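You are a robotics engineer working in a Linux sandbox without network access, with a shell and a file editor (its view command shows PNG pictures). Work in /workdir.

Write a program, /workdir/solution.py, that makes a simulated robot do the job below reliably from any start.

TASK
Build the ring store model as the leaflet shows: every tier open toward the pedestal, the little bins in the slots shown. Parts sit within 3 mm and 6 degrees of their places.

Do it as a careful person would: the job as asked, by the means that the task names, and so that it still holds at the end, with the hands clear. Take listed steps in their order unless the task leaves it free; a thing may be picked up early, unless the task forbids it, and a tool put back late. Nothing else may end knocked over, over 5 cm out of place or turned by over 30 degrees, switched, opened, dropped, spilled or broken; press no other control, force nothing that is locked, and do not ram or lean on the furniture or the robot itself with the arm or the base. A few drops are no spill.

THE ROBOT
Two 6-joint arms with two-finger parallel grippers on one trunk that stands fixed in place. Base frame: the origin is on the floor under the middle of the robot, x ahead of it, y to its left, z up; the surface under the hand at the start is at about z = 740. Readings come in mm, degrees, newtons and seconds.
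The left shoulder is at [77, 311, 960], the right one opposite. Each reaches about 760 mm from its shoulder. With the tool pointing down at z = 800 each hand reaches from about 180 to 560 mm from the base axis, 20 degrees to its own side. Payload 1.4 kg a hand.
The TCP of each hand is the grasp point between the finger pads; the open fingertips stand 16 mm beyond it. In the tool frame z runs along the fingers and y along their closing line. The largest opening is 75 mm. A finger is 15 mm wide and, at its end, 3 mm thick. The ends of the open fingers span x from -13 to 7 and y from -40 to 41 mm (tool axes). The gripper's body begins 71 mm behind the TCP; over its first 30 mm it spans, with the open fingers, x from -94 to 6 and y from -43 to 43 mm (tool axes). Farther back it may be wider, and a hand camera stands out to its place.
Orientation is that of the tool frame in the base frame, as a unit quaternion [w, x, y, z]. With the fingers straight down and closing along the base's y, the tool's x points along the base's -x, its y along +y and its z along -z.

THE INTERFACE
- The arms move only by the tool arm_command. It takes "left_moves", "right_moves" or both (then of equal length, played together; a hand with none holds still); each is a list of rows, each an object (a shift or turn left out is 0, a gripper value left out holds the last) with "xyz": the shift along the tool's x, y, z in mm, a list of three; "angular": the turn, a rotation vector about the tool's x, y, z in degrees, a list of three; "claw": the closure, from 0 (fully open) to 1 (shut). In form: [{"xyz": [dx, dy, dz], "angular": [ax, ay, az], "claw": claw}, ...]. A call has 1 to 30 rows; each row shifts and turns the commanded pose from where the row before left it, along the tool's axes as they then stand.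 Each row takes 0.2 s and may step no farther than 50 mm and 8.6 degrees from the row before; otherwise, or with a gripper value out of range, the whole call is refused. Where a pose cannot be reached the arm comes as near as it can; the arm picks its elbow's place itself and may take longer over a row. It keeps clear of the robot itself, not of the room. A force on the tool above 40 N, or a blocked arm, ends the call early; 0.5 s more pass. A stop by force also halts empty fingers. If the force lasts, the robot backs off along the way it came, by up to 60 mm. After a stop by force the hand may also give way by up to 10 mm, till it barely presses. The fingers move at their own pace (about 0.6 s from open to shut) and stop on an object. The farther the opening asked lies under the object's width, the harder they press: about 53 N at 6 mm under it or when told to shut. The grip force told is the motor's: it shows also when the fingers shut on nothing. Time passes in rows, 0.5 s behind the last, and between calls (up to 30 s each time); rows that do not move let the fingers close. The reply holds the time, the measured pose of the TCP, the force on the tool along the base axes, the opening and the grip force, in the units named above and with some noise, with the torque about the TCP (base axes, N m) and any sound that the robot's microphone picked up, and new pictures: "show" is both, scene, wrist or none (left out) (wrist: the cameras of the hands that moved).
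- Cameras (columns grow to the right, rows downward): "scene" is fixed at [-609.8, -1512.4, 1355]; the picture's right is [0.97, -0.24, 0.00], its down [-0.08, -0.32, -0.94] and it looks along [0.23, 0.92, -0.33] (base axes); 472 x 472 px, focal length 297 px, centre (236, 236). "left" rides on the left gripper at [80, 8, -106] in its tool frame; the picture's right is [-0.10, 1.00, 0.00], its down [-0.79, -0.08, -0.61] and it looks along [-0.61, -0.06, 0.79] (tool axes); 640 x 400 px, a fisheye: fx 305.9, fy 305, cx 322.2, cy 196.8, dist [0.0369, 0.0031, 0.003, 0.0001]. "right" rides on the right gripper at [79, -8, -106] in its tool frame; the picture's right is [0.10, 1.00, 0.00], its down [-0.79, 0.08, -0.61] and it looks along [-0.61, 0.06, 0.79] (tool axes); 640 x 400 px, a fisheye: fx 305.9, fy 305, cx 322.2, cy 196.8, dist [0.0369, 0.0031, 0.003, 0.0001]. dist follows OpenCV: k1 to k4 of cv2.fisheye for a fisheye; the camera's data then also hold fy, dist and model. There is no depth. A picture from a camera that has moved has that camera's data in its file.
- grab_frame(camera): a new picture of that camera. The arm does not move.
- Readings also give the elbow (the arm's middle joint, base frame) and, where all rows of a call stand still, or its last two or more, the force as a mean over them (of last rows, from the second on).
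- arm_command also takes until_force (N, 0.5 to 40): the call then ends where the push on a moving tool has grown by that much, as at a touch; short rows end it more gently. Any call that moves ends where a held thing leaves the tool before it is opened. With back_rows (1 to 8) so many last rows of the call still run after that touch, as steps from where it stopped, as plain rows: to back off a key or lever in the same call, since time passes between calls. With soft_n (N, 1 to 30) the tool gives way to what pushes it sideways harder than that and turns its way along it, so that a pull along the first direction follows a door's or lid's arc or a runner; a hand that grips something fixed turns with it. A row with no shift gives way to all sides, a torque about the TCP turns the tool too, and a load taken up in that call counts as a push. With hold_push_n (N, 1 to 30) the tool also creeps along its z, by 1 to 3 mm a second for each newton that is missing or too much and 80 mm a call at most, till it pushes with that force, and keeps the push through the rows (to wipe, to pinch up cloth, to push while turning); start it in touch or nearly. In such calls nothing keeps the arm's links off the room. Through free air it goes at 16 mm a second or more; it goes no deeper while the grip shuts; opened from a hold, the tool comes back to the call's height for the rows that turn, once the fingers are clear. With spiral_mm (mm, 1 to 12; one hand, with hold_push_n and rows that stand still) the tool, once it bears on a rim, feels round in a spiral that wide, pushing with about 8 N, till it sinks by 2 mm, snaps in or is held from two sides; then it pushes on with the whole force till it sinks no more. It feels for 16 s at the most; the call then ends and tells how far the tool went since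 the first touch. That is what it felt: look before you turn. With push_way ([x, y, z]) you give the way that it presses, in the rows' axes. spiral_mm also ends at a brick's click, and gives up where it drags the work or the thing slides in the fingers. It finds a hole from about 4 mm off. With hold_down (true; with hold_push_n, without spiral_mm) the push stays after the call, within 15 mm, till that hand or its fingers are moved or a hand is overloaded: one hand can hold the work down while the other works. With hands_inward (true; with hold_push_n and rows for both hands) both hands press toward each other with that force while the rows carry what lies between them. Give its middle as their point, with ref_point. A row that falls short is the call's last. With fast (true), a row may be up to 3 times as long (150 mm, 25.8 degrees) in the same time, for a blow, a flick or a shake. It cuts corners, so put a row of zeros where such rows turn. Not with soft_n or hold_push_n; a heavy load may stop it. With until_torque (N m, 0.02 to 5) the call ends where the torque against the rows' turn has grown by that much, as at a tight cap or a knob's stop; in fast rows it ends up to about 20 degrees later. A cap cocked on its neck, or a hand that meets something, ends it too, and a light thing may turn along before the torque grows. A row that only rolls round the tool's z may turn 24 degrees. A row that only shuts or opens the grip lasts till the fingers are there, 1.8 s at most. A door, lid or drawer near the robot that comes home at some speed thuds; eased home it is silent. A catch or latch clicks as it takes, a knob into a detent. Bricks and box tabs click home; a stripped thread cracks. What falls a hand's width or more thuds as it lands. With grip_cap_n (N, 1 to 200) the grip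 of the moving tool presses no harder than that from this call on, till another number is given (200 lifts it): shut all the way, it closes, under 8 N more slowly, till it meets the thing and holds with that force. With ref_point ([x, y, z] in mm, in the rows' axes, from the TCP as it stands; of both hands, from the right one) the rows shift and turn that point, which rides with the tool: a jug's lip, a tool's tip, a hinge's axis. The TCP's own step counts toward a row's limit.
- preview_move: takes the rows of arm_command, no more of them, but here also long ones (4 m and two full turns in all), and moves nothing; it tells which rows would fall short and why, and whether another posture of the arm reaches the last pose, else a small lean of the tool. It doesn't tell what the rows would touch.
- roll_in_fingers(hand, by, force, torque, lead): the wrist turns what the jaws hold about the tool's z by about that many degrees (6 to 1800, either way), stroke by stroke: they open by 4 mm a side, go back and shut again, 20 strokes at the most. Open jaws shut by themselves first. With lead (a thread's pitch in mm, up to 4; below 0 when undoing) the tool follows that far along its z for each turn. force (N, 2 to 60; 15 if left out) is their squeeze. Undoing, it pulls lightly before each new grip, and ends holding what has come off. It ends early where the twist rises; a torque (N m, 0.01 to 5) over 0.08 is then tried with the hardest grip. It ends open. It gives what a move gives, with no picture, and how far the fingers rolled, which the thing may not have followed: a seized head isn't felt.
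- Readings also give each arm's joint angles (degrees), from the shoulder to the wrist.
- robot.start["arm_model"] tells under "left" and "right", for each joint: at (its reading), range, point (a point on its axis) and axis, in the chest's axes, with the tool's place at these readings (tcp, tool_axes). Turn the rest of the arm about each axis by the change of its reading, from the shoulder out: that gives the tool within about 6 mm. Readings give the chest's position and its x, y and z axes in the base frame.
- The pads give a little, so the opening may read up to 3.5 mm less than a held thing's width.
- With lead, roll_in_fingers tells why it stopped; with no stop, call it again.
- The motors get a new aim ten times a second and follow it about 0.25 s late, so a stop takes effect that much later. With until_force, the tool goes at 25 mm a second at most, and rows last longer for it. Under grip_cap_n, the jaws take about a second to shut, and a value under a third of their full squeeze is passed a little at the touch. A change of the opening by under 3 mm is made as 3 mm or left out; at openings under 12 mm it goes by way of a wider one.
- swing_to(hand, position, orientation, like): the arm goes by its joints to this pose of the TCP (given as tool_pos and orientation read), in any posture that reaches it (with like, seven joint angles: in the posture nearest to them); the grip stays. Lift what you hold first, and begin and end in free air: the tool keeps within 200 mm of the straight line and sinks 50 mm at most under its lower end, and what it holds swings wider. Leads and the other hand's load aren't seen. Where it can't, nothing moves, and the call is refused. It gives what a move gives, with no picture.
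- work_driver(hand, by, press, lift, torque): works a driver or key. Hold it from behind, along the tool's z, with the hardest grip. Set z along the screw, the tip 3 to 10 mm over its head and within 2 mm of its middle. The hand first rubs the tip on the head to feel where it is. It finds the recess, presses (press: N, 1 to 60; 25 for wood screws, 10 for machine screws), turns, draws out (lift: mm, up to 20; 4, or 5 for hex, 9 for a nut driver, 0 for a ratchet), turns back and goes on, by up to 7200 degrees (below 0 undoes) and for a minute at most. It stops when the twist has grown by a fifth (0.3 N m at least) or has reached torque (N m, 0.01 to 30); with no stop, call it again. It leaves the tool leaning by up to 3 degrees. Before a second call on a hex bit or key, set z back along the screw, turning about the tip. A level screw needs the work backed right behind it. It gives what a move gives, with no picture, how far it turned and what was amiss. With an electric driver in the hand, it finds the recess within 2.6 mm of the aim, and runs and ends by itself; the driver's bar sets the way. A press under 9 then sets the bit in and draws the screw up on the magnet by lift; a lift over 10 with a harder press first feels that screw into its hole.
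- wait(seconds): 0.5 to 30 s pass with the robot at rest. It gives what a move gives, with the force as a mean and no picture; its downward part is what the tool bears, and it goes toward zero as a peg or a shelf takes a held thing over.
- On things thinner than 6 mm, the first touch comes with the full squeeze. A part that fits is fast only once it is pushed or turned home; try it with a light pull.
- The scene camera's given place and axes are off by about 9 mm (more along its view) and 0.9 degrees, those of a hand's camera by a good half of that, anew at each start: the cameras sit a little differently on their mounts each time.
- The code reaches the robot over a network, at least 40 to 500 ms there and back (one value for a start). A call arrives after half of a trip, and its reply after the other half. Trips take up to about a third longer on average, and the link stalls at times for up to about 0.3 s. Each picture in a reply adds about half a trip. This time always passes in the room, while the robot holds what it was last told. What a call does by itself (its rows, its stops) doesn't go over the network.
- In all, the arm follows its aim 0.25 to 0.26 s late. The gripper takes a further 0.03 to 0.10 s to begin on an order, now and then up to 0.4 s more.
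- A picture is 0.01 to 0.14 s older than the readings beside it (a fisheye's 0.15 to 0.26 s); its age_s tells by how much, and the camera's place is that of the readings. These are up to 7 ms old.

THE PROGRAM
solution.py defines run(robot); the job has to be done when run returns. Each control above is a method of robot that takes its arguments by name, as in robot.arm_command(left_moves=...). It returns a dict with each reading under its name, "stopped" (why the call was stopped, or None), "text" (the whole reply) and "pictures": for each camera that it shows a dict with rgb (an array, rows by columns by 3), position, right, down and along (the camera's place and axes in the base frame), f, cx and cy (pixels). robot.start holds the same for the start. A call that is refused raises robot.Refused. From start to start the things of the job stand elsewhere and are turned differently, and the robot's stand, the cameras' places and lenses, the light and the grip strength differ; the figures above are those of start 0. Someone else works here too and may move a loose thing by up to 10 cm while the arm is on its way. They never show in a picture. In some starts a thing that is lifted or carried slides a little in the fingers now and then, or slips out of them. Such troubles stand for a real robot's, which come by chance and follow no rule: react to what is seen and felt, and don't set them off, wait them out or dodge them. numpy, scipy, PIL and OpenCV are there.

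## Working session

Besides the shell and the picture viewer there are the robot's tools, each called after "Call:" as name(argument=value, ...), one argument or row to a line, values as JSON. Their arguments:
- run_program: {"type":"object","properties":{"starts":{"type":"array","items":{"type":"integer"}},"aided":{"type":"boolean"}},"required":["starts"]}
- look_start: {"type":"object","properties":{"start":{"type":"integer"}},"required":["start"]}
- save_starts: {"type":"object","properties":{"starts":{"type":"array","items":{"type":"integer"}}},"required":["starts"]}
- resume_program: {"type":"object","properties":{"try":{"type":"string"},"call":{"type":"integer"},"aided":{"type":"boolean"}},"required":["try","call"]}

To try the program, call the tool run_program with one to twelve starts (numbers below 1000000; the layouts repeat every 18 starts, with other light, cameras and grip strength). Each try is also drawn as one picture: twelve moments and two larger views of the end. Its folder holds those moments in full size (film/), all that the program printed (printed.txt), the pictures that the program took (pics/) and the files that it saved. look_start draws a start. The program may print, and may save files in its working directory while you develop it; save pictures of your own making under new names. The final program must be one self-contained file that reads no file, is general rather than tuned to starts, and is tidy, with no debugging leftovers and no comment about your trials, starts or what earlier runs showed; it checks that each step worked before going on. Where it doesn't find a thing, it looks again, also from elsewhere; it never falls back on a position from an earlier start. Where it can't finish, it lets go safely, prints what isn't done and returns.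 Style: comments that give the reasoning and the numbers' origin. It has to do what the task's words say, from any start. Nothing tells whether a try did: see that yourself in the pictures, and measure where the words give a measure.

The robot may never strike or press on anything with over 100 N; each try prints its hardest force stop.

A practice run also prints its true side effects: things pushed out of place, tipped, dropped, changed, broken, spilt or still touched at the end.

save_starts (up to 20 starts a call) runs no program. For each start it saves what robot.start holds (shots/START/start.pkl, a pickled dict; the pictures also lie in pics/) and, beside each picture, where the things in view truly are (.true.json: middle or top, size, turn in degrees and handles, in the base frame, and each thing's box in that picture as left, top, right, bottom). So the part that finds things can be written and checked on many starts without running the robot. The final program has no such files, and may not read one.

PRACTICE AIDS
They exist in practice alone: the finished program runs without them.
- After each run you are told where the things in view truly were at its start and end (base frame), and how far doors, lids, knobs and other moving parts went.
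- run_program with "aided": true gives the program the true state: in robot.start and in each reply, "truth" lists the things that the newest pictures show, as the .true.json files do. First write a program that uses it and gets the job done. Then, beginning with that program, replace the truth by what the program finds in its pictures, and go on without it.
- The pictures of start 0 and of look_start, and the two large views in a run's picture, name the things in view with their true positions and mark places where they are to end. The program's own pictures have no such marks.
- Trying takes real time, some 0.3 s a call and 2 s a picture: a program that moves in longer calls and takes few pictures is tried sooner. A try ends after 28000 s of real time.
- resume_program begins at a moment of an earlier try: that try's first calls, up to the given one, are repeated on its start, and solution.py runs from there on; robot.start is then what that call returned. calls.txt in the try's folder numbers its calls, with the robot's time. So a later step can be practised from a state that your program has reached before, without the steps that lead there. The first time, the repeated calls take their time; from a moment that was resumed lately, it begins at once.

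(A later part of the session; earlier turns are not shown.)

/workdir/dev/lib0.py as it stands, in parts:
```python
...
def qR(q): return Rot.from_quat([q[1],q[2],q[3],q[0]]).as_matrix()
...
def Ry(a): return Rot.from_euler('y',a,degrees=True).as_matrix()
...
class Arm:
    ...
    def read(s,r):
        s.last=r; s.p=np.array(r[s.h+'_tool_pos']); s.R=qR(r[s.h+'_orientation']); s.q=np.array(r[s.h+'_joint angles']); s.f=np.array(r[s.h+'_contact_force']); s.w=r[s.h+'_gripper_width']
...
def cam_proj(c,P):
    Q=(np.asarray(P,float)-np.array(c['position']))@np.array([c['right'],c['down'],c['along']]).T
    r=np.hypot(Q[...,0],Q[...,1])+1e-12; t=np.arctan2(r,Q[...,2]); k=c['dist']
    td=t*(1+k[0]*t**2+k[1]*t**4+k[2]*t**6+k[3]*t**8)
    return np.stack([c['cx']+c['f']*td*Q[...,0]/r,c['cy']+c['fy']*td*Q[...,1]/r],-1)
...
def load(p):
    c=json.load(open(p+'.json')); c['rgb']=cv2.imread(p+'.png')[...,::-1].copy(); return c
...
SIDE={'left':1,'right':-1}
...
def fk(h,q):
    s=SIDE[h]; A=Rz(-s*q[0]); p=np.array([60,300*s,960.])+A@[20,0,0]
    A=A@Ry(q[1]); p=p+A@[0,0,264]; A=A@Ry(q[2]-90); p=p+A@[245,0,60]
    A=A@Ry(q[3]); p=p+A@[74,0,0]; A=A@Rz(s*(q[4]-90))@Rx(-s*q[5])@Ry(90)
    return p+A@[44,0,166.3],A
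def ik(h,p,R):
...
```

```bash
cd /workdir; ls runs/006_start3; python3 - <<'E'
import sys; sys.path.insert(0,'dev')
from lib0 import *
np.set_printoptions(precision=2,suppress=True,linewidth=170,floatmode='fixed')
log=pickle.load(open('runs/006_start3/log.pkl','rb'))
prev=None
for e in log:
    h=e['h']; r=e['r']; qc=ik(h,e['cp'],e['cR']); qm=ik(h,np.array(r[h+'_tool_pos']),qR(r[h+'_orientation']))
    if prev is not None and (e['tag']=='pose' and h=='left' and len(sys.argv)<2): print(e['tag'],np.sign(qc-prev).astype(int),qm-qc)
    if e['tag'] in('step0','step1'): print(e['tag'],e['cp'],np.array(r[h+'_tool_pos'])-e['cp'],qm-qc,r[h+'_mean force'])
    prev=qc
E
```

```text
calls.txt
film
film.png
log.pkl
pics
printed.txt
solution.py
pose [ 1  1 -1  1 -1 -1] [-0.19  0.66 -0.23 -0.53  0.54  0.77]
pose [ 1  1 -1  1  1  1] [-0.25 -1.47  1.32 -0.73 -0.64 -0.76]
pose [-1 -1  1 -1 -1 -1] [ 0.21  1.50 -0.32  0.36  0.41  0.52]
pose [-1 -1  1 -1 -1 -1] [ 0.38  1.36 -0.48  0.66  0.49  0.84]
pose [-1  1 -1  1 -1 -1] [ 0.26 -1.15  1.22 -0.82  0.23  0.68]
pose [-1  1 -1  1 -1 -1] [ 0.07 -1.10  0.96 -0.54  0.54  0.96]
pose [ 1  1 -1  1  1  1] [-0.40 -1.31  1.16 -1.11 -0.70 -0.54]
pose [ 1  1 -1  1  1  1] [-0.26 -1.17  0.77 -0.52 -0.66 -0.86]
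pose [-1 -1  1 -1  1 -1] [ 0.35  1.38 -1.19  1.46  0.24  0.61]
pose [ 1  1 -1  1  1  1] [-0.33 -0.90  0.44 -0.13 -0.77 -0.64]
pose [ 1 -1 -1  1 -1  1] [-0.43  1.36 -0.35  0.53  0.22 -0.72]
pose [-1 -1  1 -1 -1 -1] [ 0.25  0.94  1.08 -0.68  0.66  0.83]
pose [-1  1 -1  1 -1 -1] [ 0.22 -0.86  0.53  0.03  0.23  0.61]
pose [ 1 -1  1 -1  1  1] [-0.44  1.04 -0.61  1.04 -0.60 -0.75]
pose [ 1  1 -1  1  1  1] [-0.48 -0.95  0.91 -0.62 -0.74 -0.71]
pose [-1  1 -1  1 -1 -1] [ 0.07 -0.83  0.85 -0.52  0.29  0.70]
pose [-1 -1  1 -1 -1 -1] [ 0.34  1.43 -0.79  0.32  0.51  0.61]
pose [ 1 -1  1 -1  1 -1] [-0.22  1.49 -1.30  1.91 -0.49  0.55]
pose [ 1  1 -1  1  1  1] [-0.16 -1.19  0.84 -0.09 -0.80 -0.64]
pose [-1 -1 -1  1  1  1] [-0.19  1.81 -0.97  0.25  0.09 -0.58]
pose [ 1  1 -1 -1  1 -1] [-0.47  0.94 -1.02  0.93 -0.79  0.52]
step0 [452.00  30.00 850.00] [-3.50 -3.90  5.30] [ 0.45 -1.18  0.91 -0.44 -0.58 -0.28] [-9.2, 5.81, -0.64]
step0 [454.00  30.00 850.00] [-3.20 -4.00  5.60] [ 0.47 -1.07  0.64 -0.23 -0.46 -0.16] [-9.01, 5.59, -0.97]
step0 [456.00  30.00 850.00] [-3.00 -2.80  5.60] [ 0.36 -1.16  0.81 -0.24 -0.36 -0.05] [-9.28, 5.53, -0.76]
step0 [458.00  30.00 850.00] [-2.90 -4.00  6.00] [ 0.45 -1.15  0.72 -0.31 -0.38  0.04] [-9.13, 5.43, -1.11]
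step0 [460.00  30.00 850.00] [-3.40 -3.50  5.90] [ 0.43 -1.35  1.10 -0.48 -0.36  0.24] [-9.48, 5.89, -0.69]
step0 [462.00  30.00 850.00] [-3.40 -4.50  6.30] [ 0.52 -1.22  0.78 -0.29 -0.34  0.34] [-9.34, 5.59, -0.97]
step0 [460.00  30.00 850.00] [-1.20 -4.50  6.40] [ 0.38 -0.73 -0.11  0.11 -0.38  0.19] [-3.38, 1.4, 0.49]
step0 [458.00  30.00 850.00] [-1.00 -3.30  4.60] [ 0.26 -0.33 -0.45  0.44 -0.37  0.09] [2.52, -2.14, 1.7]
step0 [456.00  30.00 850.00] [-1.10 -1.90  2.10] [ 0.11  0.13 -0.73  0.77 -0.42 -0.01] [3.44, -2.45, 1.55]
step0 [454.00  30.00 850.00] [-1.80 -0.60 -0.80] [ 0.04  0.67 -1.05  1.21 -0.43 -0.16] [4.83, -3.77, 1.07]
step0 [452.00  30.00 850.00] [-2.30  0.70 -4.70] [-0.04  1.03 -0.81  1.02 -0.43 -0.32] [6.79, -4.2, 0.88]
step0 [450.00  30.00 850.00] [-2.70  1.30 -7.80] [-0.07  1.30 -0.59  0.77 -0.46 -0.45] [7.17, -4.83, 0.29]
step0 [448.00  30.00 850.00] [-2.10  1.70 -9.00] [-0.15  1.71 -1.04  1.05 -0.51 -0.63] [8.22, -5.46, -0.2]
step0 [446.00  30.00 850.00] [ -2.90   3.10 -10.80] [-0.25  1.71 -0.61  0.88 -0.52 -0.49] [8.69, -5.7, -0.46]
step0 [444.00  30.00 850.00] [ -2.40   3.60 -10.60] [-0.36  1.84 -0.88  1.12 -0.60 -0.57] [8.89, -5.66, -0.71]
step0 [442.00  30.00 850.00] [ -1.80   4.10 -10.70] [-0.45  1.89 -0.94  1.12 -0.63 -0.66] [8.55, -5.23, -0.53]
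step0 [444.00  30.00 850.00] [ -3.90   4.10 -10.70] [-0.31  1.46 -0.20  0.82 -0.59 -0.52] [5.35, -2.74, -1.04]
step0 [446.00  30.00 850.00] [ -5.70   4.30 -10.70] [-0.20  1.07  0.49  0.53 -0.57 -0.41] [-0.26, 0.91, -2.06]
step0 [448.00  30.00 850.00] [-5.00  3.40 -8.40] [-0.19  0.59  0.83  0.11 -0.62 -0.32] [-3.37, 2.43, -2.17]
step0 [450.00  30.00 850.00] [-3.30  1.50 -5.10] [-0.10  0.20  0.77 -0.21 -0.56 -0.17] [-4.55, 3.43, -2.07]
step1 [450.00  32.00 850.00] [-2.80  0.00 -4.90] [ 0.01  0.52  0.17  0.09 -0.53 -0.06] [-2.41, 1.2, -1.25]
step1 [450.00  34.00 850.00] [-2.40 -1.40 -4.60] [ 0.14  0.68 -0.18  0.20 -0.43  0.17] [1.46, -1.39, -0.68]
step1 [450.00  36.00 850.00] [-2.20 -3.10 -4.40] [ 0.30  0.96 -0.72  0.47 -0.39  0.32] [3.36, -3.45, -0.21]
step1 [450.00  38.00 850.00] [-1.80 -4.30 -4.60] [ 0.42  1.28 -1.24  0.75 -0.25  0.55] [5.34, -4.82, 0.53]
step1 [450.00  40.00 850.00] [-3.90 -1.50 -8.60] [ 0.28  1.65 -1.00  1.07 -0.25  0.58] [6.56, -5.7, 0.16]
step1 [450.00  42.00 850.00] [-3.60 -1.20 -8.90] [ 0.26  1.74 -1.08  1.12 -0.13  0.67] [7.24, -6.23, 0.0]
step1 [450.00  40.00 850.00] [-3.70  0.80 -8.90] [ 0.07  1.44 -0.55  0.87 -0.18  0.48] [4.69, -3.56, -0.68]
step1 [450.00  38.00 850.00] [-4.00  2.30 -9.20] [-0.06  1.18 -0.04  0.59 -0.22  0.24] [2.11, -1.54, -1.23]
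step1 [450.00  36.00 850.00] [-4.30  3.40 -8.80] [-0.18  0.88  0.39  0.39 -0.37  0.02] [-1.4, 0.56, -1.72]
step1 [450.00  34.00 850.00] [-4.80  4.50 -8.70] [-0.26  0.60  0.87  0.17 -0.38 -0.07] [-2.77, 2.53, -1.94]
step1 [450.00  32.00 850.00] [-2.20  4.50 -6.00] [-0.44  0.27  0.86 -0.17 -0.46 -0.28] [-3.91, 3.59, -1.71]
step1 [450.00  30.00 850.00] [-1.40  4.10 -4.20] [-0.42 -0.00  0.94 -0.35 -0.40 -0.41] [-4.73, 4.39, -2.16]
step1 [450.00  28.00 850.00] [0.50 2.80 0.30] [-0.44 -0.26  0.40 -0.12 -0.50 -0.56] [-5.85, 5.14, -1.53]
step1 [450.00  26.00 850.00] [-0.10  3.60  0.40] [-0.48 -0.52  0.83 -0.30 -0.51 -0.60] [-5.46, 4.96, -1.15]
step1 [450.00  24.00 850.00] [0.50 2.40 3.30] [-0.42 -0.71  0.53 -0.13 -0.59 -0.67] [-7.49, 5.92, -0.76]
step1 [450.00  22.00 850.00] [0.30 2.30 4.90] [-0.43 -1.17  0.99 -0.45 -0.67 -0.57] [-7.53, 7.0, -0.74]
step1 [450.00  24.00 850.00] [0.40 0.30 5.00] [-0.24 -0.84  0.38 -0.15 -0.62 -0.39] [-5.63, 4.94, -0.41]
step1 [450.00  26.00 850.00] [ 0.80 -1.30  5.00] [-0.11 -0.51 -0.21  0.12 -0.59 -0.26] [-2.68, 2.36, 0.03]
step1 [450.00  28.00 850.00] [ 1.40 -2.80  4.80] [-0.01 -0.15 -0.80  0.37 -0.56 -0.05] [2.38, -1.55, 1.89]
step1 [450.00  30.00 850.00] [-0.30 -2.90  3.50] [ 0.16  0.09 -0.96  0.79 -0.39  0.14] [3.01, -2.26, 1.34]
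```

```bash
cd /workdir; cp runs/006_start3/log.pkl dev/log6.pkl; python3 - <<'E'
import sys; sys.path.insert(0,'dev')
from lib0 import *
log=[e for e in pickle.load(open('dev/log6.pkl','rb')) if e['tag']=='pose']
ims=[]
u,v=np.meshgrid(np.arange(-170,170,0.85),np.arange(140,-140,-0.85))
P=np.stack([445+v,-10-u,752+0*u],-1)
for e in log[0:44:4][:11]+[log[5]]:
    c=e['pic']; uv=cam_proj(c,P).astype(np.float32)
    ims.append(cv2.remap(c['rgb'][...,::-1],uv[...,0],uv[...,1],cv2.INTER_CUBIC))
cv2.imwrite('pics/a.png',np.vstack([np.hstack(ims[i:i+4]) for i in (0,4,8)]))
E
```

```text
(no output)
```

View /workdir/pics/a.png

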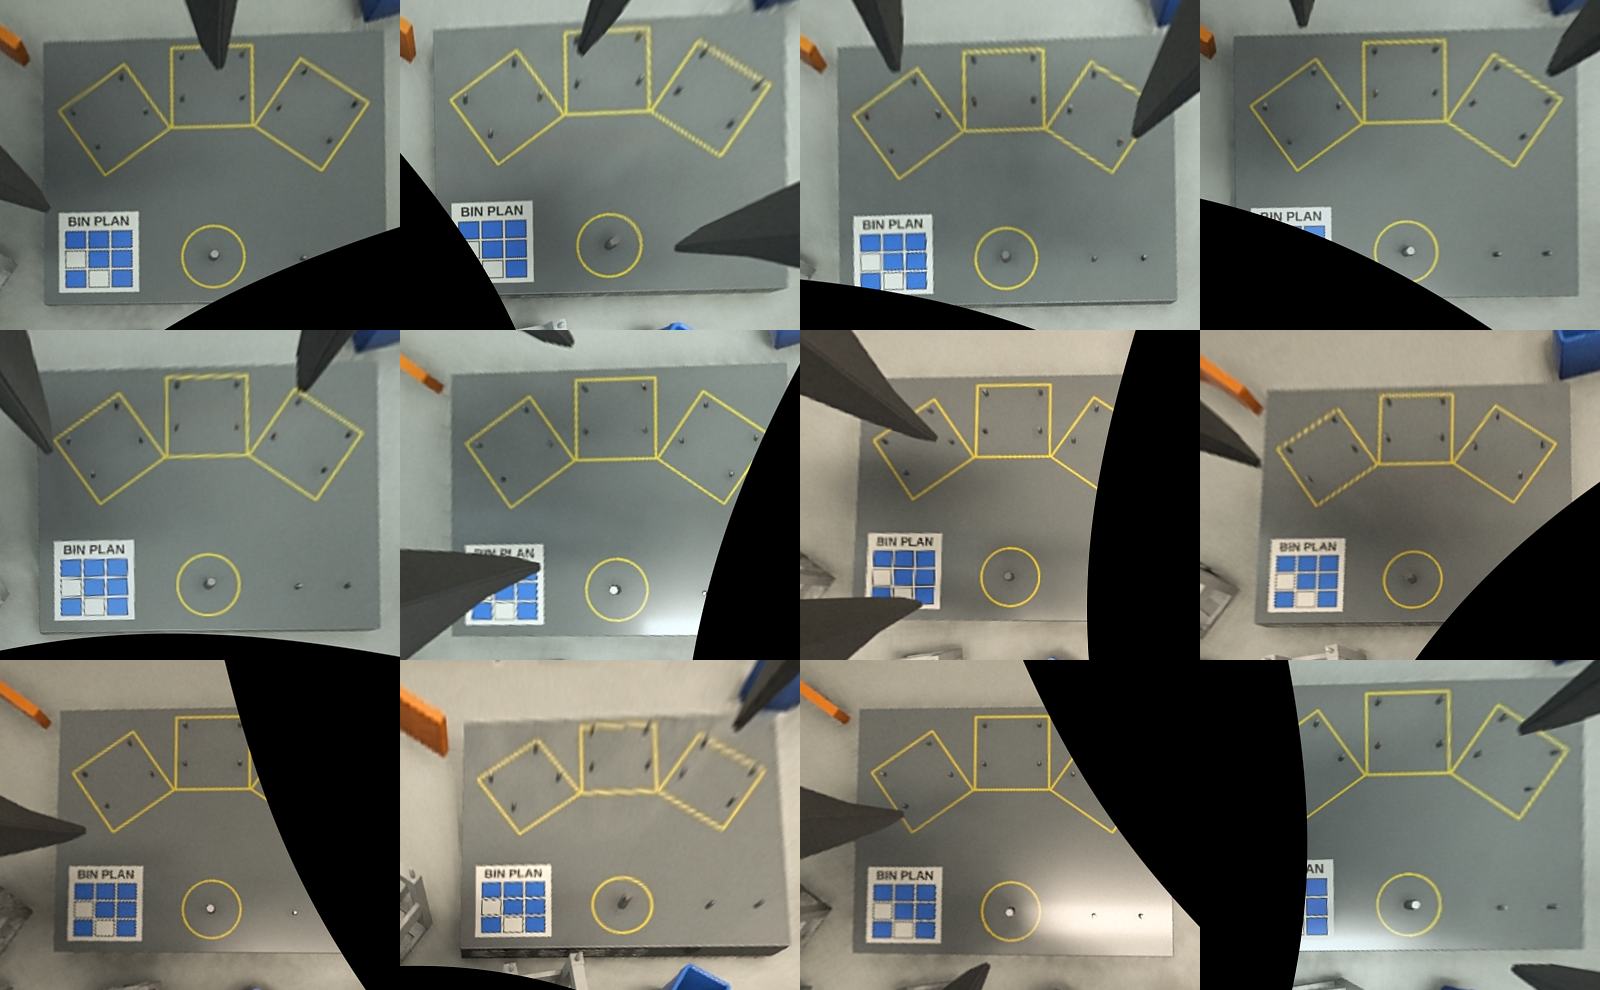

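```bash
mkdir -p /workdir/src && cd /workdir && cat > src/10_geom.py <<'E'
import cv2
import numpy as np
from scipy.spatial import ConvexHull
from scipy.spatial.transform import Rotation

# ---------------------------------------------------------------------------
# Poses (4 x 4 matrices; mm and degrees throughout)
# ---------------------------------------------------------------------------

RAD = np.pi / 180


def rot(axis, angle):
    """Pose that turns about the x, y or z axis (0, 1, 2)."""
    c, s = np.cos(angle * RAD), np.sin(angle * RAD)
    i, j = (axis + 1) % 3, (axis + 2) % 3
    T = np.eye(4)
    T[i, i], T[i, j], T[j, i], T[j, j] = c, -s, s, c
    return T


def shift(x, y, z):
    T = np.eye(4)
    T[:3, 3] = x, y, z
    return T


def upright(x, y, z, yaw):
    return shift(x, y, z) @ rot(2, yaw)


def from_vector(v):
    """Pose from a shift (first three) and a rotation vector (last three)."""
    T = shift(*v[:3])
    T[:3, :3] = cv2.Rodrigues(np.asarray(v[3:], float) * RAD)[0]
    return T


def to_vector(T):
    return np.r_[T[:3, 3], Rotation.from_matrix(T[:3, :3]).as_rotvec(degrees=True)]


def inverse(T):
    out = np.eye(4)
    out[:3, :3] = T[:3, :3].T
    out[:3, 3] = -T[:3, :3].T @ T[:3, 3]
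    return out


def apply(T, points):
    return np.asarray(points) @ T[:3, :3].T + T[:3, 3]


def yaw_of(T):
    return np.arctan2(T[1, 0] - T[0, 1], T[0, 0] + T[1, 1]) / RAD


def tilt_of(T):
    return np.arccos(np.clip(T[2, 2], -1, 1)) / RAD


def wrap(angle, period=360):
    return (angle + period / 2) % period - period / 2


def unit(v):
    return v / (np.linalg.norm(v, axis=-1, keepdims=True) + 1e-12)


# ---------------------------------------------------------------------------
# Shapes: unions of convex solids, each given by its corners
# ---------------------------------------------------------------------------

def box(x0, x1, y0, y1, z0, z1):
    return np.array([[x, y, z] for x in (x0, x1) for y in (y0, y1) for z in (z0, z1)], float)


def ring(radius, z, x=0.0, y=0.0, sides=16):
    a = (np.arange(sides) + 0.5) * 2 * np.pi / sides
    return np.stack([x + radius * np.cos(a), y + radius * np.sin(a), np.full(sides, float(z))], 1)


def cylinder(radius, z0, z1, x=0.0, y=0.0, sides=16):
    return np.vstack([ring(radius, z0, x, y, sides), ring(radius, z1, x, y, sides)])


STEP, ROUND, YELLOW = 0, 1, 2


class Shape:
    """Convex solids, with points sampled along the edges that a picture can show.

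    An edge is a STEP in brightness, a ROUND side that shows only as an outline,
    or the middle of a printed YELLOW line. `prints` are (kind, from, to, normal)
    of lines drawn on a face.
    """

    def __init__(self, solids, prints=(), spacing=2.0):
        self.solids = solids
        self.corners = np.vstack(solids)
        self.low, self.high = self.corners.min(0), self.corners.max(0)
        self.centre = (self.low + self.high) / 2
        self.radius = np.linalg.norm(self.corners - self.centre, axis=1).max()
        planes, edges = [], []
        for corners in solids:
            hull = ConvexHull(corners)
            planes.append(np.unique(hull.equations.round(4), axis=0))
            normals = hull.equations[:, :3]
            for i, others in enumerate(hull.neighbors):
                for k, j in enumerate(others):
                    bend = normals[i] @ normals[j]
                    if i < j and bend < 0.999:
                        a, b = corners[np.delete(hull.simplices[i], k)]
                        edges.append((ROUND if bend > 0.68 else STEP, a, b, normals[i], normals[j]))
        self.planes = np.vstack(planes)
        self.first_plane = np.cumsum([0] + [len(p) for p in planes[:-1]])
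        edges += [(kind, np.array(a, float), np.array(b, float), n, n) for kind, a, b, n in prints]
        rows = []
        for kind, a, b, n1, n2 in edges:
            count = max(1, int(round(np.linalg.norm(b - a) / spacing)))
            for t in (np.arange(count) + 0.5) / count:
                rows.append(np.r_[a + t * (b - a), unit(b - a), n1, n2, kind])
        rows = np.array(rows)
        p, n1, n2 = rows[:, :3], rows[:, 6:9], rows[:, 9:12]
        # Where another solid continues a face, the edge between them does not show.
        bend = np.sum(n1 * n2, 1, keepdims=True)
        over1 = self.depth(p + 0.05 * n1 - 0.2 * unit(n2 - bend * n1)) < 0
        over2 = self.depth(p + 0.05 * n2 - 0.2 * unit(n1 - bend * n2)) < 0
        beyond = self.depth(p + 0.1 * (n1 + n2)) < 0
        crease = beyond & (over1 != over2)
        keep = crease | ~(over1 | over2 | beyond)
        n1[crease & over1] = n2[crease & over1]
        n2[crease & over2] = n1[crease & over2]
        self.points, self.tangents = p[keep], rows[keep, 3:6]
        self.normals1, self.normals2 = n1[keep], n2[keep]
        self.kinds = rows[keep, 12].astype(int)

    def depth(self, points):
        """How far points lie outside the shape (a lower bound); below 0 inside."""
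        heights = points @ self.planes[:, :3].T + self.planes[:, 3]
        return np.maximum.reduceat(heights, self.first_plane, axis=1).min(1)

    def hides(self, eye, points, margin=0.0):
        """Which points lie behind the shape (grown by margin) as seen from eye."""
        rays = points - eye
        along = np.clip(rays @ (self.centre - eye) / np.sum(rays * rays, 1), 0, 1)
        near = np.linalg.norm(eye + along[:, None] * rays - self.centre, axis=1) < self.radius + margin
        hidden = np.zeros(len(points), bool)
        if near.any():
            slope = (rays[near] @ self.planes[:, :3].T).astype(np.float32)
            height = (self.planes[:, :3] @ eye + self.planes[:, 3] - margin).astype(np.float32)
            slope[slope == 0] = 1e-9
            t = -height / slope
            enter = np.maximum.reduceat(np.where(slope < 0, t, 0), self.first_plane, axis=1)
            leave = np.minimum.reduceat(np.where(slope > 0, t, 1), self.first_plane, axis=1)
            hidden[near] = (np.maximum(enter, 0) < np.minimum(leave, 1)).any(1)
        return hidden
E
cat > dev/vis0.py <<'E'
import sys,pickle,json,glob
exec(open('/workdir/src/10_geom.py').read())
np.set_printoptions(precision=2,suppress=True,linewidth=170)
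class Pic:
    def __init__(s,d):
        s.rgb=np.asarray(d['rgb']); s.f=np.array([d['f'],d['fy']]); s.c=np.array([d['cx'],d['cy']]); s.k=np.array(d['dist'])
        U,_,V=np.linalg.svd(np.array([d['right'],d['down'],d['along']]).T)
        s.read=np.eye(4); s.read[:3,:3]=U@V; s.read[:3,3]=d['position']; s.pose=s.read.copy()
        s.img=cv2.GaussianBlur(s.rgb.astype(np.float32),(0,0),0.6)
    def proj_cam(s,Q):
        r=np.hypot(Q[...,0],Q[...,1])+1e-9; t=np.arctan2(r,Q[...,2]); t2=t*t; k=s.k
        td=t*(1+t2*(k[0]+t2*(k[1]+t2*(k[2]+t2*k[3]))))
        return s.c+s.f*Q[...,:2]*(td/r)[...,None]
    def project(s,P): return s.proj_cam(apply(inverse(s.pose),P))
    def rays(s,uv):
        xy=(np.asarray(uv,float)-s.c)/s.f; td=np.linalg.norm(xy,axis=-1)+1e-9; t=td; k=s.k
        for _ in range(8): t2=t*t; t=td/(1+t2*(k[0]+t2*(k[1]+t2*(k[2]+t2*k[3]))))
        return np.concatenate([xy*(np.sin(t)/td)[...,None],np.cos(t)[...,None]],-1)@s.pose[:3,:3].T
    def onz(s,uv,z):
        d=s.rays(uv); e=s.pose[:3,3]; return e+d*((z-e[2])/d[...,2])[...,None]
def loadpic(p):
    c=json.load(open(p+'.json')); c['rgb']=cv2.imread(p+'.png')[...,::-1].copy(); return Pic(c)
def visible(pic,shape,T,others=(),mask=None):
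    eye=apply(inverse(T),pic.pose[:3,3]); v=unit(eye-shape.points)
    f1=np.sum(v*shape.normals1,1); f2=np.sum(v*shape.normals2,1)
    m=np.where(shape.kinds==ROUND,f1*f2<0,np.maximum(f1,f2)>0.03)
    uv=pic.project(apply(T,shape.points))
    m&=(uv[:,0]>4)&(uv[:,0]<635)&(uv[:,1]>4)&(uv[:,1]<395)&(np.linalg.norm(uv-pic.c,axis=1)<335)
    i=np.flatnonzero(m)
    if mask is not None: i=i[~mask[uv[i,1].astype(int),uv[i,0].astype(int)]]
    p=shape.points[i]+0.15*(shape.normals1[i]+shape.normals2[i])
    keep=~shape.hides(eye,p); i=i[keep]; p=apply(T,p[keep])
    for sh,To in others:
        Ti=inverse(To); keep=~sh.hides(apply(Ti,pic.pose[:3,3]),apply(Ti,p),0.5); i=i[keep]; p=p[keep]
    return i
def peaks(pic,P,Tn,kinds,reach):
    uv=pic.project(P); t=unit(pic.project(P+0.2*Tn)-uv); n=np.stack([-t[:,1],t[:,0]],1)
    s=np.arange(-reach-2.5,reach+2.6,0.5)
    g=(uv[:,None]+s[None,:,None]*n[:,None]).astype(np.float32); prof=0
    for a in (-1.5,0,1.5):
        h=g+(a*t[:,None]).astype(np.float32); prof=prof+cv2.remap(pic.img,h[...,0],h[...,1],cv2.INTER_LINEAR,borderMode=cv2.BORDER_REPLICATE)/3
    d=(prof[:,5:-3]-prof[:,3:-5]); resp=np.sqrt((d*d).mean(2))
    y=prof@np.float32([.6,.6,-1.2])+prof.mean(2)*0.3; rid=np.maximum(y[:,3:-5]+y[:,4:-4]+y[:,5:-3]-1.5*(y[:,:-8]+y[:,8:]),0)/3
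    resp=np.where((kinds==YELLOW)[:,None],rid,resp); s=s[4:-4]
    a,b,c=resp[:,:-2],resp[:,1:-1],resp[:,2:]
    pk=(b>a)&(b>=c); off=s[1:-1]+np.where(pk,0.25*(a-c)/np.minimum(a-2*b+c,-1e-6),0)
    return uv,n,off,np.where(pk,b,0)
def em(r,st,sigma,floor=2.5):
    q=st**2/(st**2+floor**2)*np.sqrt(st/(st.max(1,keepdims=True)+1e-6)); w=q*np.exp(-0.5*(r/sigma)**2); tot=w.sum(1)
    return (w*r).sum(1)/(tot+1e-9),tot/(tot+0.15)
def jac(pic,P,n,pivot):
    uv=pic.project(P); G=np.stack([np.sum((pic.project(P+0.05*e)-uv)*n,1)/0.05 for e in np.eye(3)],1)
    return np.hstack([G,np.cross(P-pivot,G)*RAD])
def track(pic,shape,T,others=(),reaches=(8,4,2),prior=(20,20,20,5,5,5),mask=None,sel=None):
    T0=T.copy(); W=np.diag(1/np.array(prior,float)**2); x=np.zeros(6); piv=apply(T0,shape.centre)
    for reach in reaches:
        i=visible(pic,shape,T,others,mask)
        if sel is not None: i=i[sel[i]]
        if len(i)<10: return T,0,0
        P=apply(T,shape.points[i]); uv,n,off,st=peaks(pic,P,shape.tangents[i]@T[:3,:3].T,shape.kinds[i],reach)
        J=jac(pic,P,n,piv+x[:3]); d=np.zeros(6)
        for sg in np.geomspace(reach/2,max(reach/5,0.5),8):
            r,w=em(off-(J@d)[:,None],st,sg); H=(J.T*w)@J/(4*sg*sg)
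            d+=np.linalg.solve(H+W,(J.T*w)@r/(4*sg*sg)-W@(x+d))
        x+=d; T=shift(*piv)@from_vector(x)@shift(*-piv)@T0
    return T,w.mean(),np.sqrt((w*r*r).sum()/w.sum())
def overlay(pic,items,others=(),k=3,crop=None,mask=None,size=None):
    pts=[pic.project(apply(T,sh.points[visible(pic,sh,T,others,mask)])) for sh,T in items]
    if crop is None: crop=(0,0,640,400)
    if crop=='auto':
        sh,T=items[0]; a=pic.project(apply(T,sh.corners)); c=(a.min(0)+a.max(0))/2; h=int((a.max(0)-a.min(0)).max()/2+8); crop=(int(c[0])-h,int(c[1])-h,int(c[0])+h,int(c[1])+h)
    if size: k=size/(crop[2]-crop[0])
    w,h=int(round((crop[2]-crop[0])*k)),int(round((crop[3]-crop[1])*k))
    M=np.array([[-k,0,k*crop[2]],[0,-k,k*crop[3]]],float)
    im=cv2.warpAffine(pic.rgb[...,::-1],M,(w,h),flags=cv2.INTER_CUBIC)
    im=np.clip(im*(235/max(np.percentile(im,99.5),1)),0,255).astype(np.uint8)
    for j,a in enumerate(pts):
        for p in a@M[:,:2].T+M[:,2]: cv2.circle(im,(int(p[0]*16),int(p[1]*16)),10,[(0,0,255),(0,255,0),(255,0,255),(0,255,255)][j%4],-1,cv2.LINE_AA,4)
    return im
def mosaic(ims,cols,name='a'):
    ims=list(ims)
    while len(ims)%cols: ims.append(np.zeros_like(ims[0]))
    cv2.imwrite(f'/workdir/pics/{name}.png',np.vstack([np.hstack(ims[i:i+cols]) for i in range(0,len(ims),cols)]))
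def bundle(build,par,free,obs,iters=3,reach=2,sg=0.7,lens=False,prior=3.0):
    """obs: list of dict(pic,T,mask,others); refines named parameters and each T"""
    from scipy.spatial import cKDTree
    for it in range(iters):
        sh=build(par); D=[]
        for k in free:
            p2=dict(par); p2[k]+=0.02; s2=build(p2)
            _,j=cKDTree(np.hstack([s2.points,s2.normals1+s2.normals2])).query(np.hstack([sh.points,sh.normals1+sh.normals2]))
            d=(s2.points[j]-sh.points); d-=sh.tangents*np.sum(d*sh.tangents,1,keepdims=True); d/=0.02; d[np.linalg.norm(d,axis=1)>8]=0; D.append(d)
        D=np.array(D); m=len(free)+3*lens; H=np.eye(m)/prior**2; g=np.zeros(m); back=[]; rs=[]
        for o in obs:
            pic=o['pic']; o['T'],o['q'],o['rms']=track(pic,sh,o['T'],o.get('others',()),(reach,2),mask=o.get('mask')); T=o['T']
            i=visible(pic,sh,T,o.get('others',()),o.get('mask')); P=apply(T,sh.points[i])
            uv,n,off,st=peaks(pic,P,sh.tangents[i]@T[:3,:3].T,sh.kinds[i],reach); r,w=em(off,st,sg)
            J=jac(pic,P,n,apply(T,sh.centre)); K=np.einsum('knj,nj->nk',D[:,i]@T[:3,:3].T,J[:,:3])
            if lens: K=np.hstack([K,np.sum((uv-pic.c)*n,1,keepdims=True)/305,n])
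            K=K-J@np.linalg.solve((J.T*w)@J+1e-3*np.eye(6),(J.T*w)@K); H+=(K.T*w)@K; g+=(K.T*w)@r
        d=np.linalg.solve(H,g); sd=np.sqrt(np.diag(np.linalg.inv(H)))
        for k,v in zip(free,d): par[k]+=v
        if lens:
            for o in obs: o['pic'].f=o['pic'].f*(1+d[-3]/305); o['pic'].c=o['pic'].c+d[-2:]
    print(' '.join(f'{k}={par[k]:.2f}({s:.2f},{v:+.2f})' for k,s,v in zip(free,sd,d)),'q %.2f rms %.2f'%(np.mean([o['q'] for o in obs]),np.mean([o['rms'] for o in obs])), (obs[0]['pic'].f,obs[0]['pic'].c) if lens else '')
    return par
def dark_mask(pics):
    a=np.max([p.rgb.mean(2)/np.percentile(p.rgb.mean(2),75) for p in pics],0); m=(a<0.62).astype(np.uint8); m[:150]=0
    return cv2.dilate(cv2.morphologyEx(m,cv2.MORPH_CLOSE,np.ones((9,9),np.uint8)),np.ones((9,9),np.uint8))>0
E
cat > dev/fitbase.py <<'E'
exec(open('/workdir/dev/vis0.py').read())
UP=np.array([0,0,1.])
def build(p):
    pr=[]; sol=[box(-140,140,-110,110,-p['th'],0),cylinder(p['pr'],0,p['ph'],0,p['y0'],12)]
    for a in (-1,0,1):
        T=upright(0,p['y0'],0,a*p['ang']); c=apply(T,[[-p['hw'],p['r0'],0],[p['hw'],p['r0'],0],[p['hw'],p['r1'],0],[-p['hw'],p['r1'],0]])
        for i in range(4):
            u,v=c[i],c[(i+1)%4]; pr.append((YELLOW,u+(v-u)*.05,v+(u-v)*.05,UP))
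        for x in (-1,1):
            for r in (p['s0'],p['s1']): q=apply(T,[x*p['sx'],r,0]); sol.append(cylinder(p['sr'],0,p['sh'],q[0],q[1],12))
    for x in (p['gx0'],p['gx1']): sol.append(cylinder(p['sr'],0,p['sh'],x,p['gy'],12))
    c=ring(p['cr'],0,0,p['y0'],48); pr+=[(YELLOW,c[i-1],c[i],UP) for i in range(48)]
    c=[[p['kx0'],p['ky0'],p['kz']],[p['kx1'],p['ky0'],p['kz']],[p['kx1'],p['ky1'],p['kz']],[p['kx0'],p['ky1'],p['kz']]]
    pr+=[(STEP,c[i-1],c[i],UP) for i in range(4)]
    return Shape(sol,pr,3.0)
par=dict(th=14,pr=3.5,ph=8,y0=-71,ang=35,hw=33.5,r0=106,r1=172,s0=129,s1=165,sx=24.5,sr=2,sh=4,gx0=73,gx1=114,gy=-73,cr=25.5,kx0=-128,kx1=-62,ky0=-101,ky1=-35,kz=0.01)
if __name__=='__main__':
    log=[e for e in pickle.load(open('dev/log6.pkl','rb')) if e['pic'] is not None]
    for e in log: e['pic']=Pic(e['pic'])
    masks={h:dark_mask([e['pic'] for e in log if e['h']==h]) for h in ('left','right')}
    sh=build(par); T0=upright(445,-10,754,-90)
    for e in log:
        e['mask']=masks[e['h']]
        T,q,r=track(e['pic'],sh,T0,reaches=(24,16,8),mask=e['mask'],sel=sh.kinds==YELLOW)
        e['T'],e['q'],r=track(e['pic'],sh,T,reaches=(6,3),mask=e['mask'])
    print(np.array([e['q'] for e in log]))
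    obs=[e for e in log if e['tag']=='pose' and e['q']>0.35]
    free=[k for k in par]
    bundle(build,par,free,obs,4,5,2.0); bundle(build,par,free,obs,5,2,0.7)
    for h in ('left','right'): bundle(build,dict(par),['kz'],[o for o in obs if o['h']==h],4,2,0.7,lens=True)
    sh=build(par)
    mosaic([overlay(e['pic'],[(sh,e['T'])],k=2,crop=(100,0,540,250),mask=e['mask']) for e in (obs[1],obs[5],obs[25],obs[36])],2)
    for e in log: e['T'],e['q'],r=track(e['pic'],sh,e['T'],reaches=(4,2,2),mask=e['mask'])
    pickle.dump([dict(h=e['h'],tag=e['tag'],r=e['r'],cp=e['cp'],cR=e['cR'],q=e['q'],read=e['pic'].read,CB=inverse(e['pic'].pose)@e['T']) for e in log],open('dev/pnp6.pkl','wb'))
E
time python3 dev/fitbase.py
```

```text
[0.74 0.73 0.75 0.75 0.75 0.73 0.76 0.77 0.76 0.74 0.72 0.77 0.74 0.73 0.75 0.78 0.75 0.77 0.76 0.75 0.76 0.73 0.71 0.72 0.72 0.71 0.7  0.69 0.69 0.7  0.7  0.7  0.72
 0.72 0.72 0.73 0.72 0.73 0.73 0.73 0.73 0.73 0.75 0.76 0.74 0.75 0.76 0.76 0.78 0.75 0.77 0.73 0.74 0.76 0.75 0.76 0.72 0.75 0.75 0.77 0.74 0.75 0.76 0.76]
th=10.52(0.09,-0.09) pr=3.08(0.03,-0.01) ph=7.42(0.11,-0.06) y0=-72.02(0.03,-0.00) ang=34.99(0.01,+0.01) hw=33.13(0.02,-0.00) r0=107.38(0.04,-0.00) r1=173.63(0.05,-0.00) s0=129.56(0.04,-0.03) s1=166.38(0.05,+0.05) sx=24.73(0.02,-0.03) sr=0.47(0.01,-0.19) sh=3.11(0.03,-0.14) gx0=72.27(0.07,-0.10) gx1=112.52(0.08,-0.13) gy=-75.00(0.05,-0.15) cr=25.28(0.02,-0.00) kx0=-127.19(0.06,+0.01) kx1=-61.21(0.04,+0.01) ky0=-99.67(0.05,+0.06) ky1=-34.45(0.05,+0.05) kz=0.56(0.06,+0.00) q 0.76 rms 0.35 
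th=11.24(0.09,+0.01) pr=3.04(0.03,-0.00) ph=7.90(0.11,-0.00) y0=-72.00(0.03,+0.00) ang=35.02(0.01,-0.01) hw=33.12(0.02,+0.00) r0=107.37(0.04,+0.00) r1=173.60(0.05,-0.00) s0=128.98(0.04,+0.01) s1=164.81(0.05,-0.20) sx=24.55(0.02,-0.03) sr=0.91(0.01,+0.09) sh=4.70(0.04,+0.05) gx0=71.60(0.07,-0.00) gx1=111.72(0.08,+0.01) gy=-75.44(0.05,+0.00) cr=25.27(0.02,+0.00) kx0=-127.57(0.07,-0.01) kx1=-61.08(0.04,-0.00) ky0=-100.20(0.05,+0.00) ky1=-33.75(0.05,+0.01) kz=0.41(0.06,-0.01) q 0.78 rms 0.32 
kz=0.31(0.08,-0.00) q 0.78 rms 0.32 (array([305.7 , 304.81]), array([319.73, 195.33]))
kz=0.51(0.07,-0.00) q 0.78 rms 0.31 (array([305.45, 304.55]), array([319.11, 194.28]))
real	0m23.:00s
user	0m44.568s
sys	0m0.910s
```

View /workdir/pics/a.png

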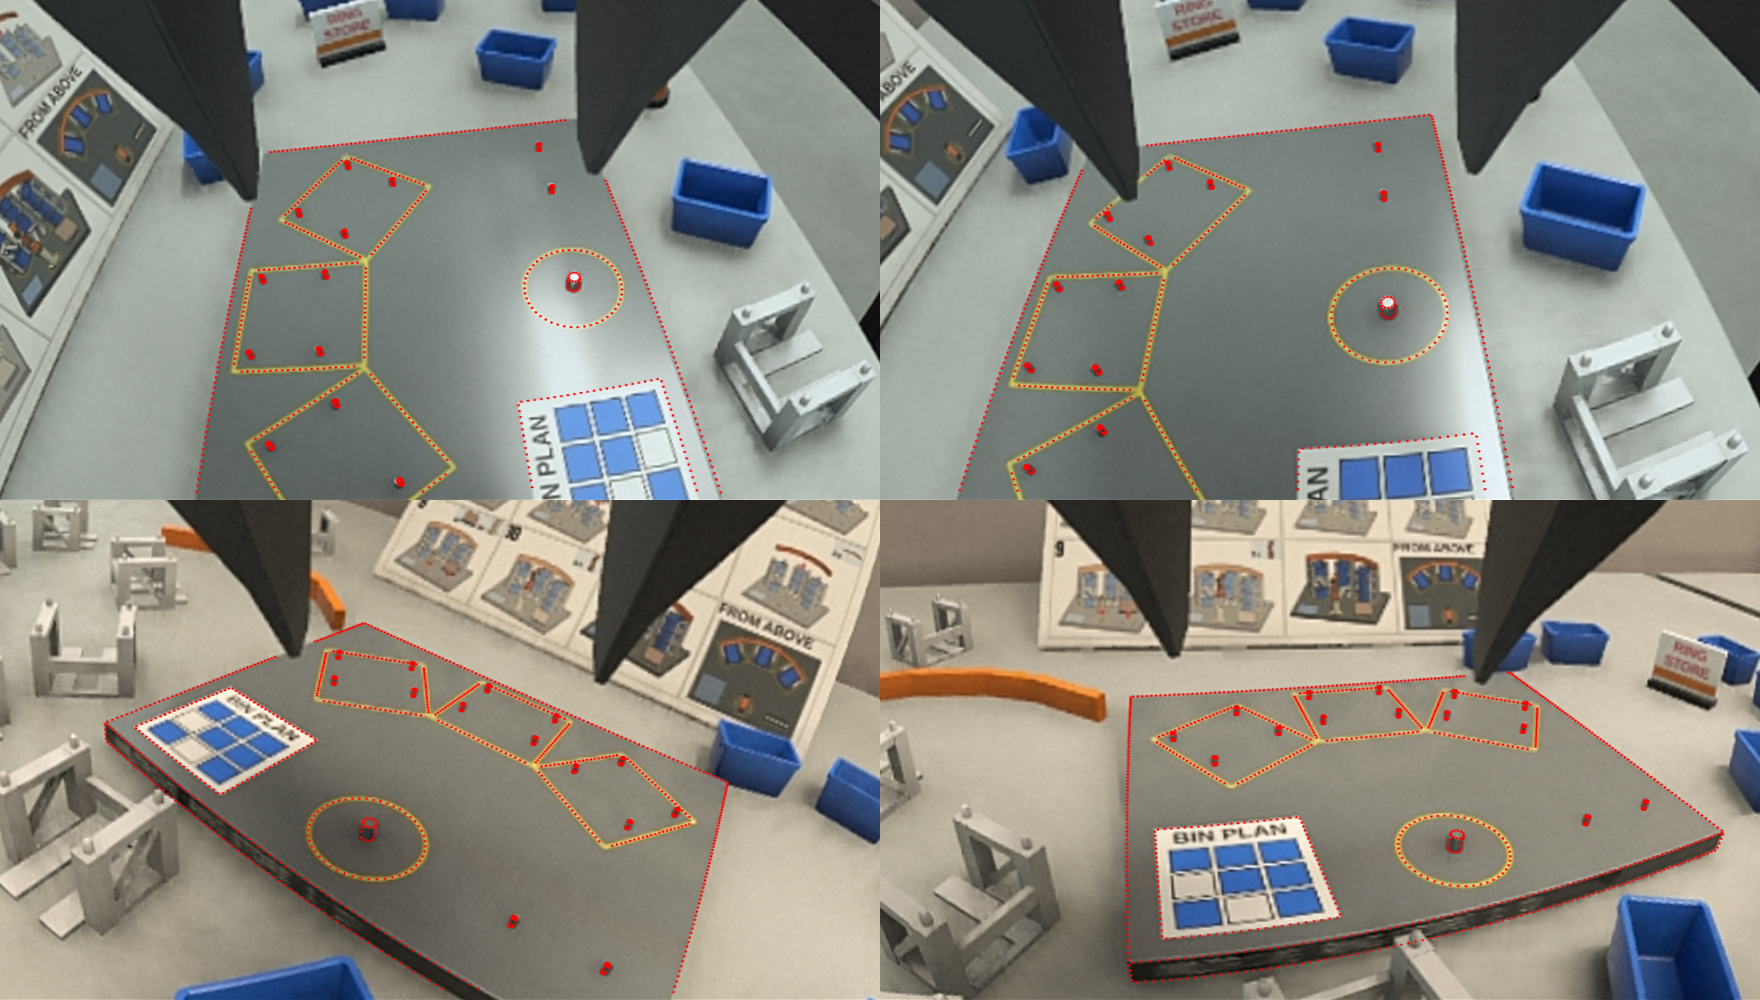

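```bash
cd /workdir; cat > dev/kinfit.py <<'E'
exec(open('/workdir/dev/vis0.py').read())
sys.path.insert(0,'dev')
import lib0
from scipy.optimize import least_squares
L=pickle.load(open('dev/pnp6.pkl','rb'))
def FK(h,q):
    p,R=lib0.fk(h,q); T=np.eye(4); T[:3,:3]=R; T[:3,3]=p; return T
def grav(h,q):
    # torque by potential: masses at elbow, wrist, gripper
    def U(q):
        s=lib0.SIDE[h]; A=lib0.Ry(q[1]); e=A@[0,0,264]; w=e+A@lib0.Ry(q[2]-90)@[245,0,60]; T=FK(h,q)
        return 9.81e-3*(1.0*e[2]+1.0*w[2]+0.9*apply(T,[-44,0,-120])[2])
    return np.array([(U(q+0.01*e)-U(q))/(0.01*RAD) for e in np.eye(6)])
for h in ('left','right'):
    E=[e for e in L if e['h']==h]
    for e in E:
        r=e['r']; T=np.eye(4); T[:3,:3]=lib0.qR(r[h+'_orientation']); T[:3,3]=r[h+'_tool_pos']
        q=np.delete(r[h+'_joint angles'],2)
        q=least_squares(lambda x:np.r_[(x-q)/0.04,to_vector(inverse(T)@FK(h,x))/[.1,.1,.1,.1,.1,.1]],q).x
        e['qq']=q; e['g']=grav(h,q); e['fr']=lib0.ik(h,e['cp'],e['cR'])-q
    M=from_vector(np.mean([to_vector(inverse(FK(h,e['qq']))@e['read']) for e in E],0)); print('mount',to_vector(M))
    def res(x,use):
        out=[]
        for e in E:
            q=e['qq']+x[:6]+use[0]*x[6:12]*e['g']+use[1]*x[12:18]*e['fr']+use[3]*x[30:36]*np.tanh(e['g']/0.1)
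            B=upright(445,-10,752,-90)
            C=shift(60,300*lib0.SIDE[h],920)@from_vector(x[24:30]*use[2])@shift(-60,-300*lib0.SIDE[h],-920)@FK(h,q)@M@from_vector(x[18:24])
            out.append(to_vector(inverse(C)@B@inverse(e['CB'])))
        return np.array(out)
    print(h,'raw',res(np.zeros(36),[0,0,0,0]).mean(0),res(np.zeros(36),[0,0,0,0]).std(0))
    for use in ([0,0,0,0],[1,0,0,0],[1,1,0,0],[1,1,1,0],[1,1,1,1]):
        s=least_squares(lambda x:np.r_[(res(x,use)*[1,1,1,4,4,4]).ravel(),x*np.r_[[.2]*18,[.1]*3,[.6]*3,[.3]*3,[1]*3,[.3]*6]],np.zeros(36))
        print(use,res(s.x,use).std(0)); print(s.x.reshape(6,6)[[0,3]+[k for k,u in zip((1,2,4,5),use) if u]])
    if h=='left': print(res(s.x,use)[[e['tag']=='step1' for e in E]][::2])
E
python3 dev/kinfit.py
```

```text
mount [  79.39    8.05 -106.06  -28.47  -31.33   91.73]
left raw [ 1.27 -1.43  8.54  0.37 -0.43  1.02] [1.5  1.25 2.68 0.78 0.57 0.65]
[0, 0, 0, 0] [1.11 1.23 0.69 0.12 0.17 0.12]
[[-0.25  0.93 -0.57  1.02  1.13 -0.94]
 [-2.87  1.3   6.74 -0.51 -0.86 -0.31]]
[1, 0, 0, 0] [1.09 1.06 0.71 0.1  0.17 0.13]
[[-0.25  1.54 -0.56  0.88  1.11 -0.95]
 [-2.84  1.2   6.65 -0.49 -0.83 -0.28]
 [ 0.    0.06  0.01 -0.58  0.38  0.  ]]
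[1, 1, 0, 0] [0.61 1.03 0.56 0.09 0.17 0.11]
[[-0.19  1.63 -1.49  0.85  1.12 -0.95]
 [-2.69  1.27  6.11 -0.46 -0.82 -0.29]
 [-0.    0.06 -0.17 -0.49  0.63  0.  ]
 [-0.49 -0.03  0.02 -0.   -0.08 -0.15]]
[1, 1, 1, 0] [0.36 0.39 0.33 0.07 0.13 0.09]
[[-0.    0.03  0.26  0.57  0.23 -0.59]
 [-2.59  1.14  5.36 -0.48 -0.8  -0.33]
 [ 0.    0.01 -0.05 -0.3   0.52 -0.  ]
 [-0.52 -0.06 -0.02 -0.02 -0.08 -0.18]
 [ 5.16  0.57 -0.99  0.93 -0.35  0.  ]]
[1, 1, 1, 1] [0.36 0.39 0.33 0.07 0.13 0.1 ]
[[-0.01  0.03  0.15  0.62  0.23 -0.59]
 [-2.59  1.12  5.37 -0.48 -0.8  -0.33]
 [ 0.    0.01 -0.06 -0.35 -0.21 -0.  ]
 [-0.52 -0.06 -0.02 -0.02 -0.09 -0.18]
 [ 5.18  0.52 -0.98  0.91 -0.37  0.  ]
 [-0.   -0.01 -0.07  0.07  0.11  0.  ]]
[[-0.18  0.06 -0.08 -0.05  0.12 -0.08]
 [-0.01 -0.    0.06 -0.05  0.11 -0.02]
 [-0.09  0.02 -0.1  -0.03  0.12 -0.05]
 [-0.57 -0.13 -0.05 -0.06  0.03  0.02]
 [-0.14  0.    0.07 -0.02  0.12 -0.06]
 [ 0.09  0.05  0.13 -0.    0.06 -0.08]
 [ 0.06  0.46  0.17 -0.04  0.12 -0.13]
 [ 0.3   0.36  0.02  0.04  0.12 -0.15]
 [ 0.72  0.42  0.21  0.01  0.15 -0.11]
 [ 0.43  0.46 -0.27  0.02  0.16 -0.1 ]]
mount [  79.48   -7.88 -107.52  -30.59  -27.7    81.06]
right raw [ 7.46 -4.85 -9.73 -1.77 -0.86 -0.55] [4.35 6.81 4.31 1.3  1.61 1.53]
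[0, 0, 0, 0] [2.06 1.78 1.4  0.24 0.24 0.27]
[[  1.54  -1.38   2.83  -3.88   1.85   1.28]
 [  2.06  -1.06 -11.97  -0.23  -0.42  -0.28]]
[1, 0, 0, 0] [1.96 1.51 1.13 0.27 0.24 0.28]
[[  1.55  -2.51   2.62  -3.64   1.91   1.28]
 [  2.09  -1.91 -11.03  -0.31  -0.44  -0.3 ]
 [ -0.    -0.11  -0.02  -0.    -2.09   0.  ]]
[1, 1, 0, 0] [1.79 1.46 1.   0.24 0.19 0.24]
[[  1.54  -2.29   2.29  -3.72   1.93   1.29]
 [  2.19  -1.32 -11.82  -0.3   -0.44  -0.3 ]
 [  0.    -0.11  -0.07   0.17  -1.13  -0.  ]
 [ -0.24  -0.18  -0.31  -0.25  -0.16  -0.34]]
[1, 1, 1, 0] [0.52 0.67 0.42 0.12 0.12 0.09]
[[  0.42  -0.23  -0.51  -2.56   1.58   0.36]
 [  1.49  -2.06 -10.11  -0.23  -0.25  -0.24]
 [ -0.    -0.06  -0.16  -0.25  -1.61  -0.  ]
 [ -0.32  -0.04  -0.04  -0.09  -0.14  -0.24]
 [-10.03   2.33  -2.01   0.2   -0.6    0.02]]
[1, 1, 1, 1] [0.52 0.67 0.42 0.12 0.12 0.09]
[[  0.42  -0.16  -0.4   -2.55   1.58   0.37]
 [  1.49  -2.06 -10.12  -0.23  -0.26  -0.24]
 [  0.    -0.06  -0.17  -0.28  -1.46  -0.  ]
 [ -0.32  -0.04  -0.04  -0.09  -0.14  -0.24]
 [-10.03   2.32  -2.01   0.2   -0.6    0.02]
 [ -0.     0.07   0.18   0.02  -0.02   0.  ]]
```

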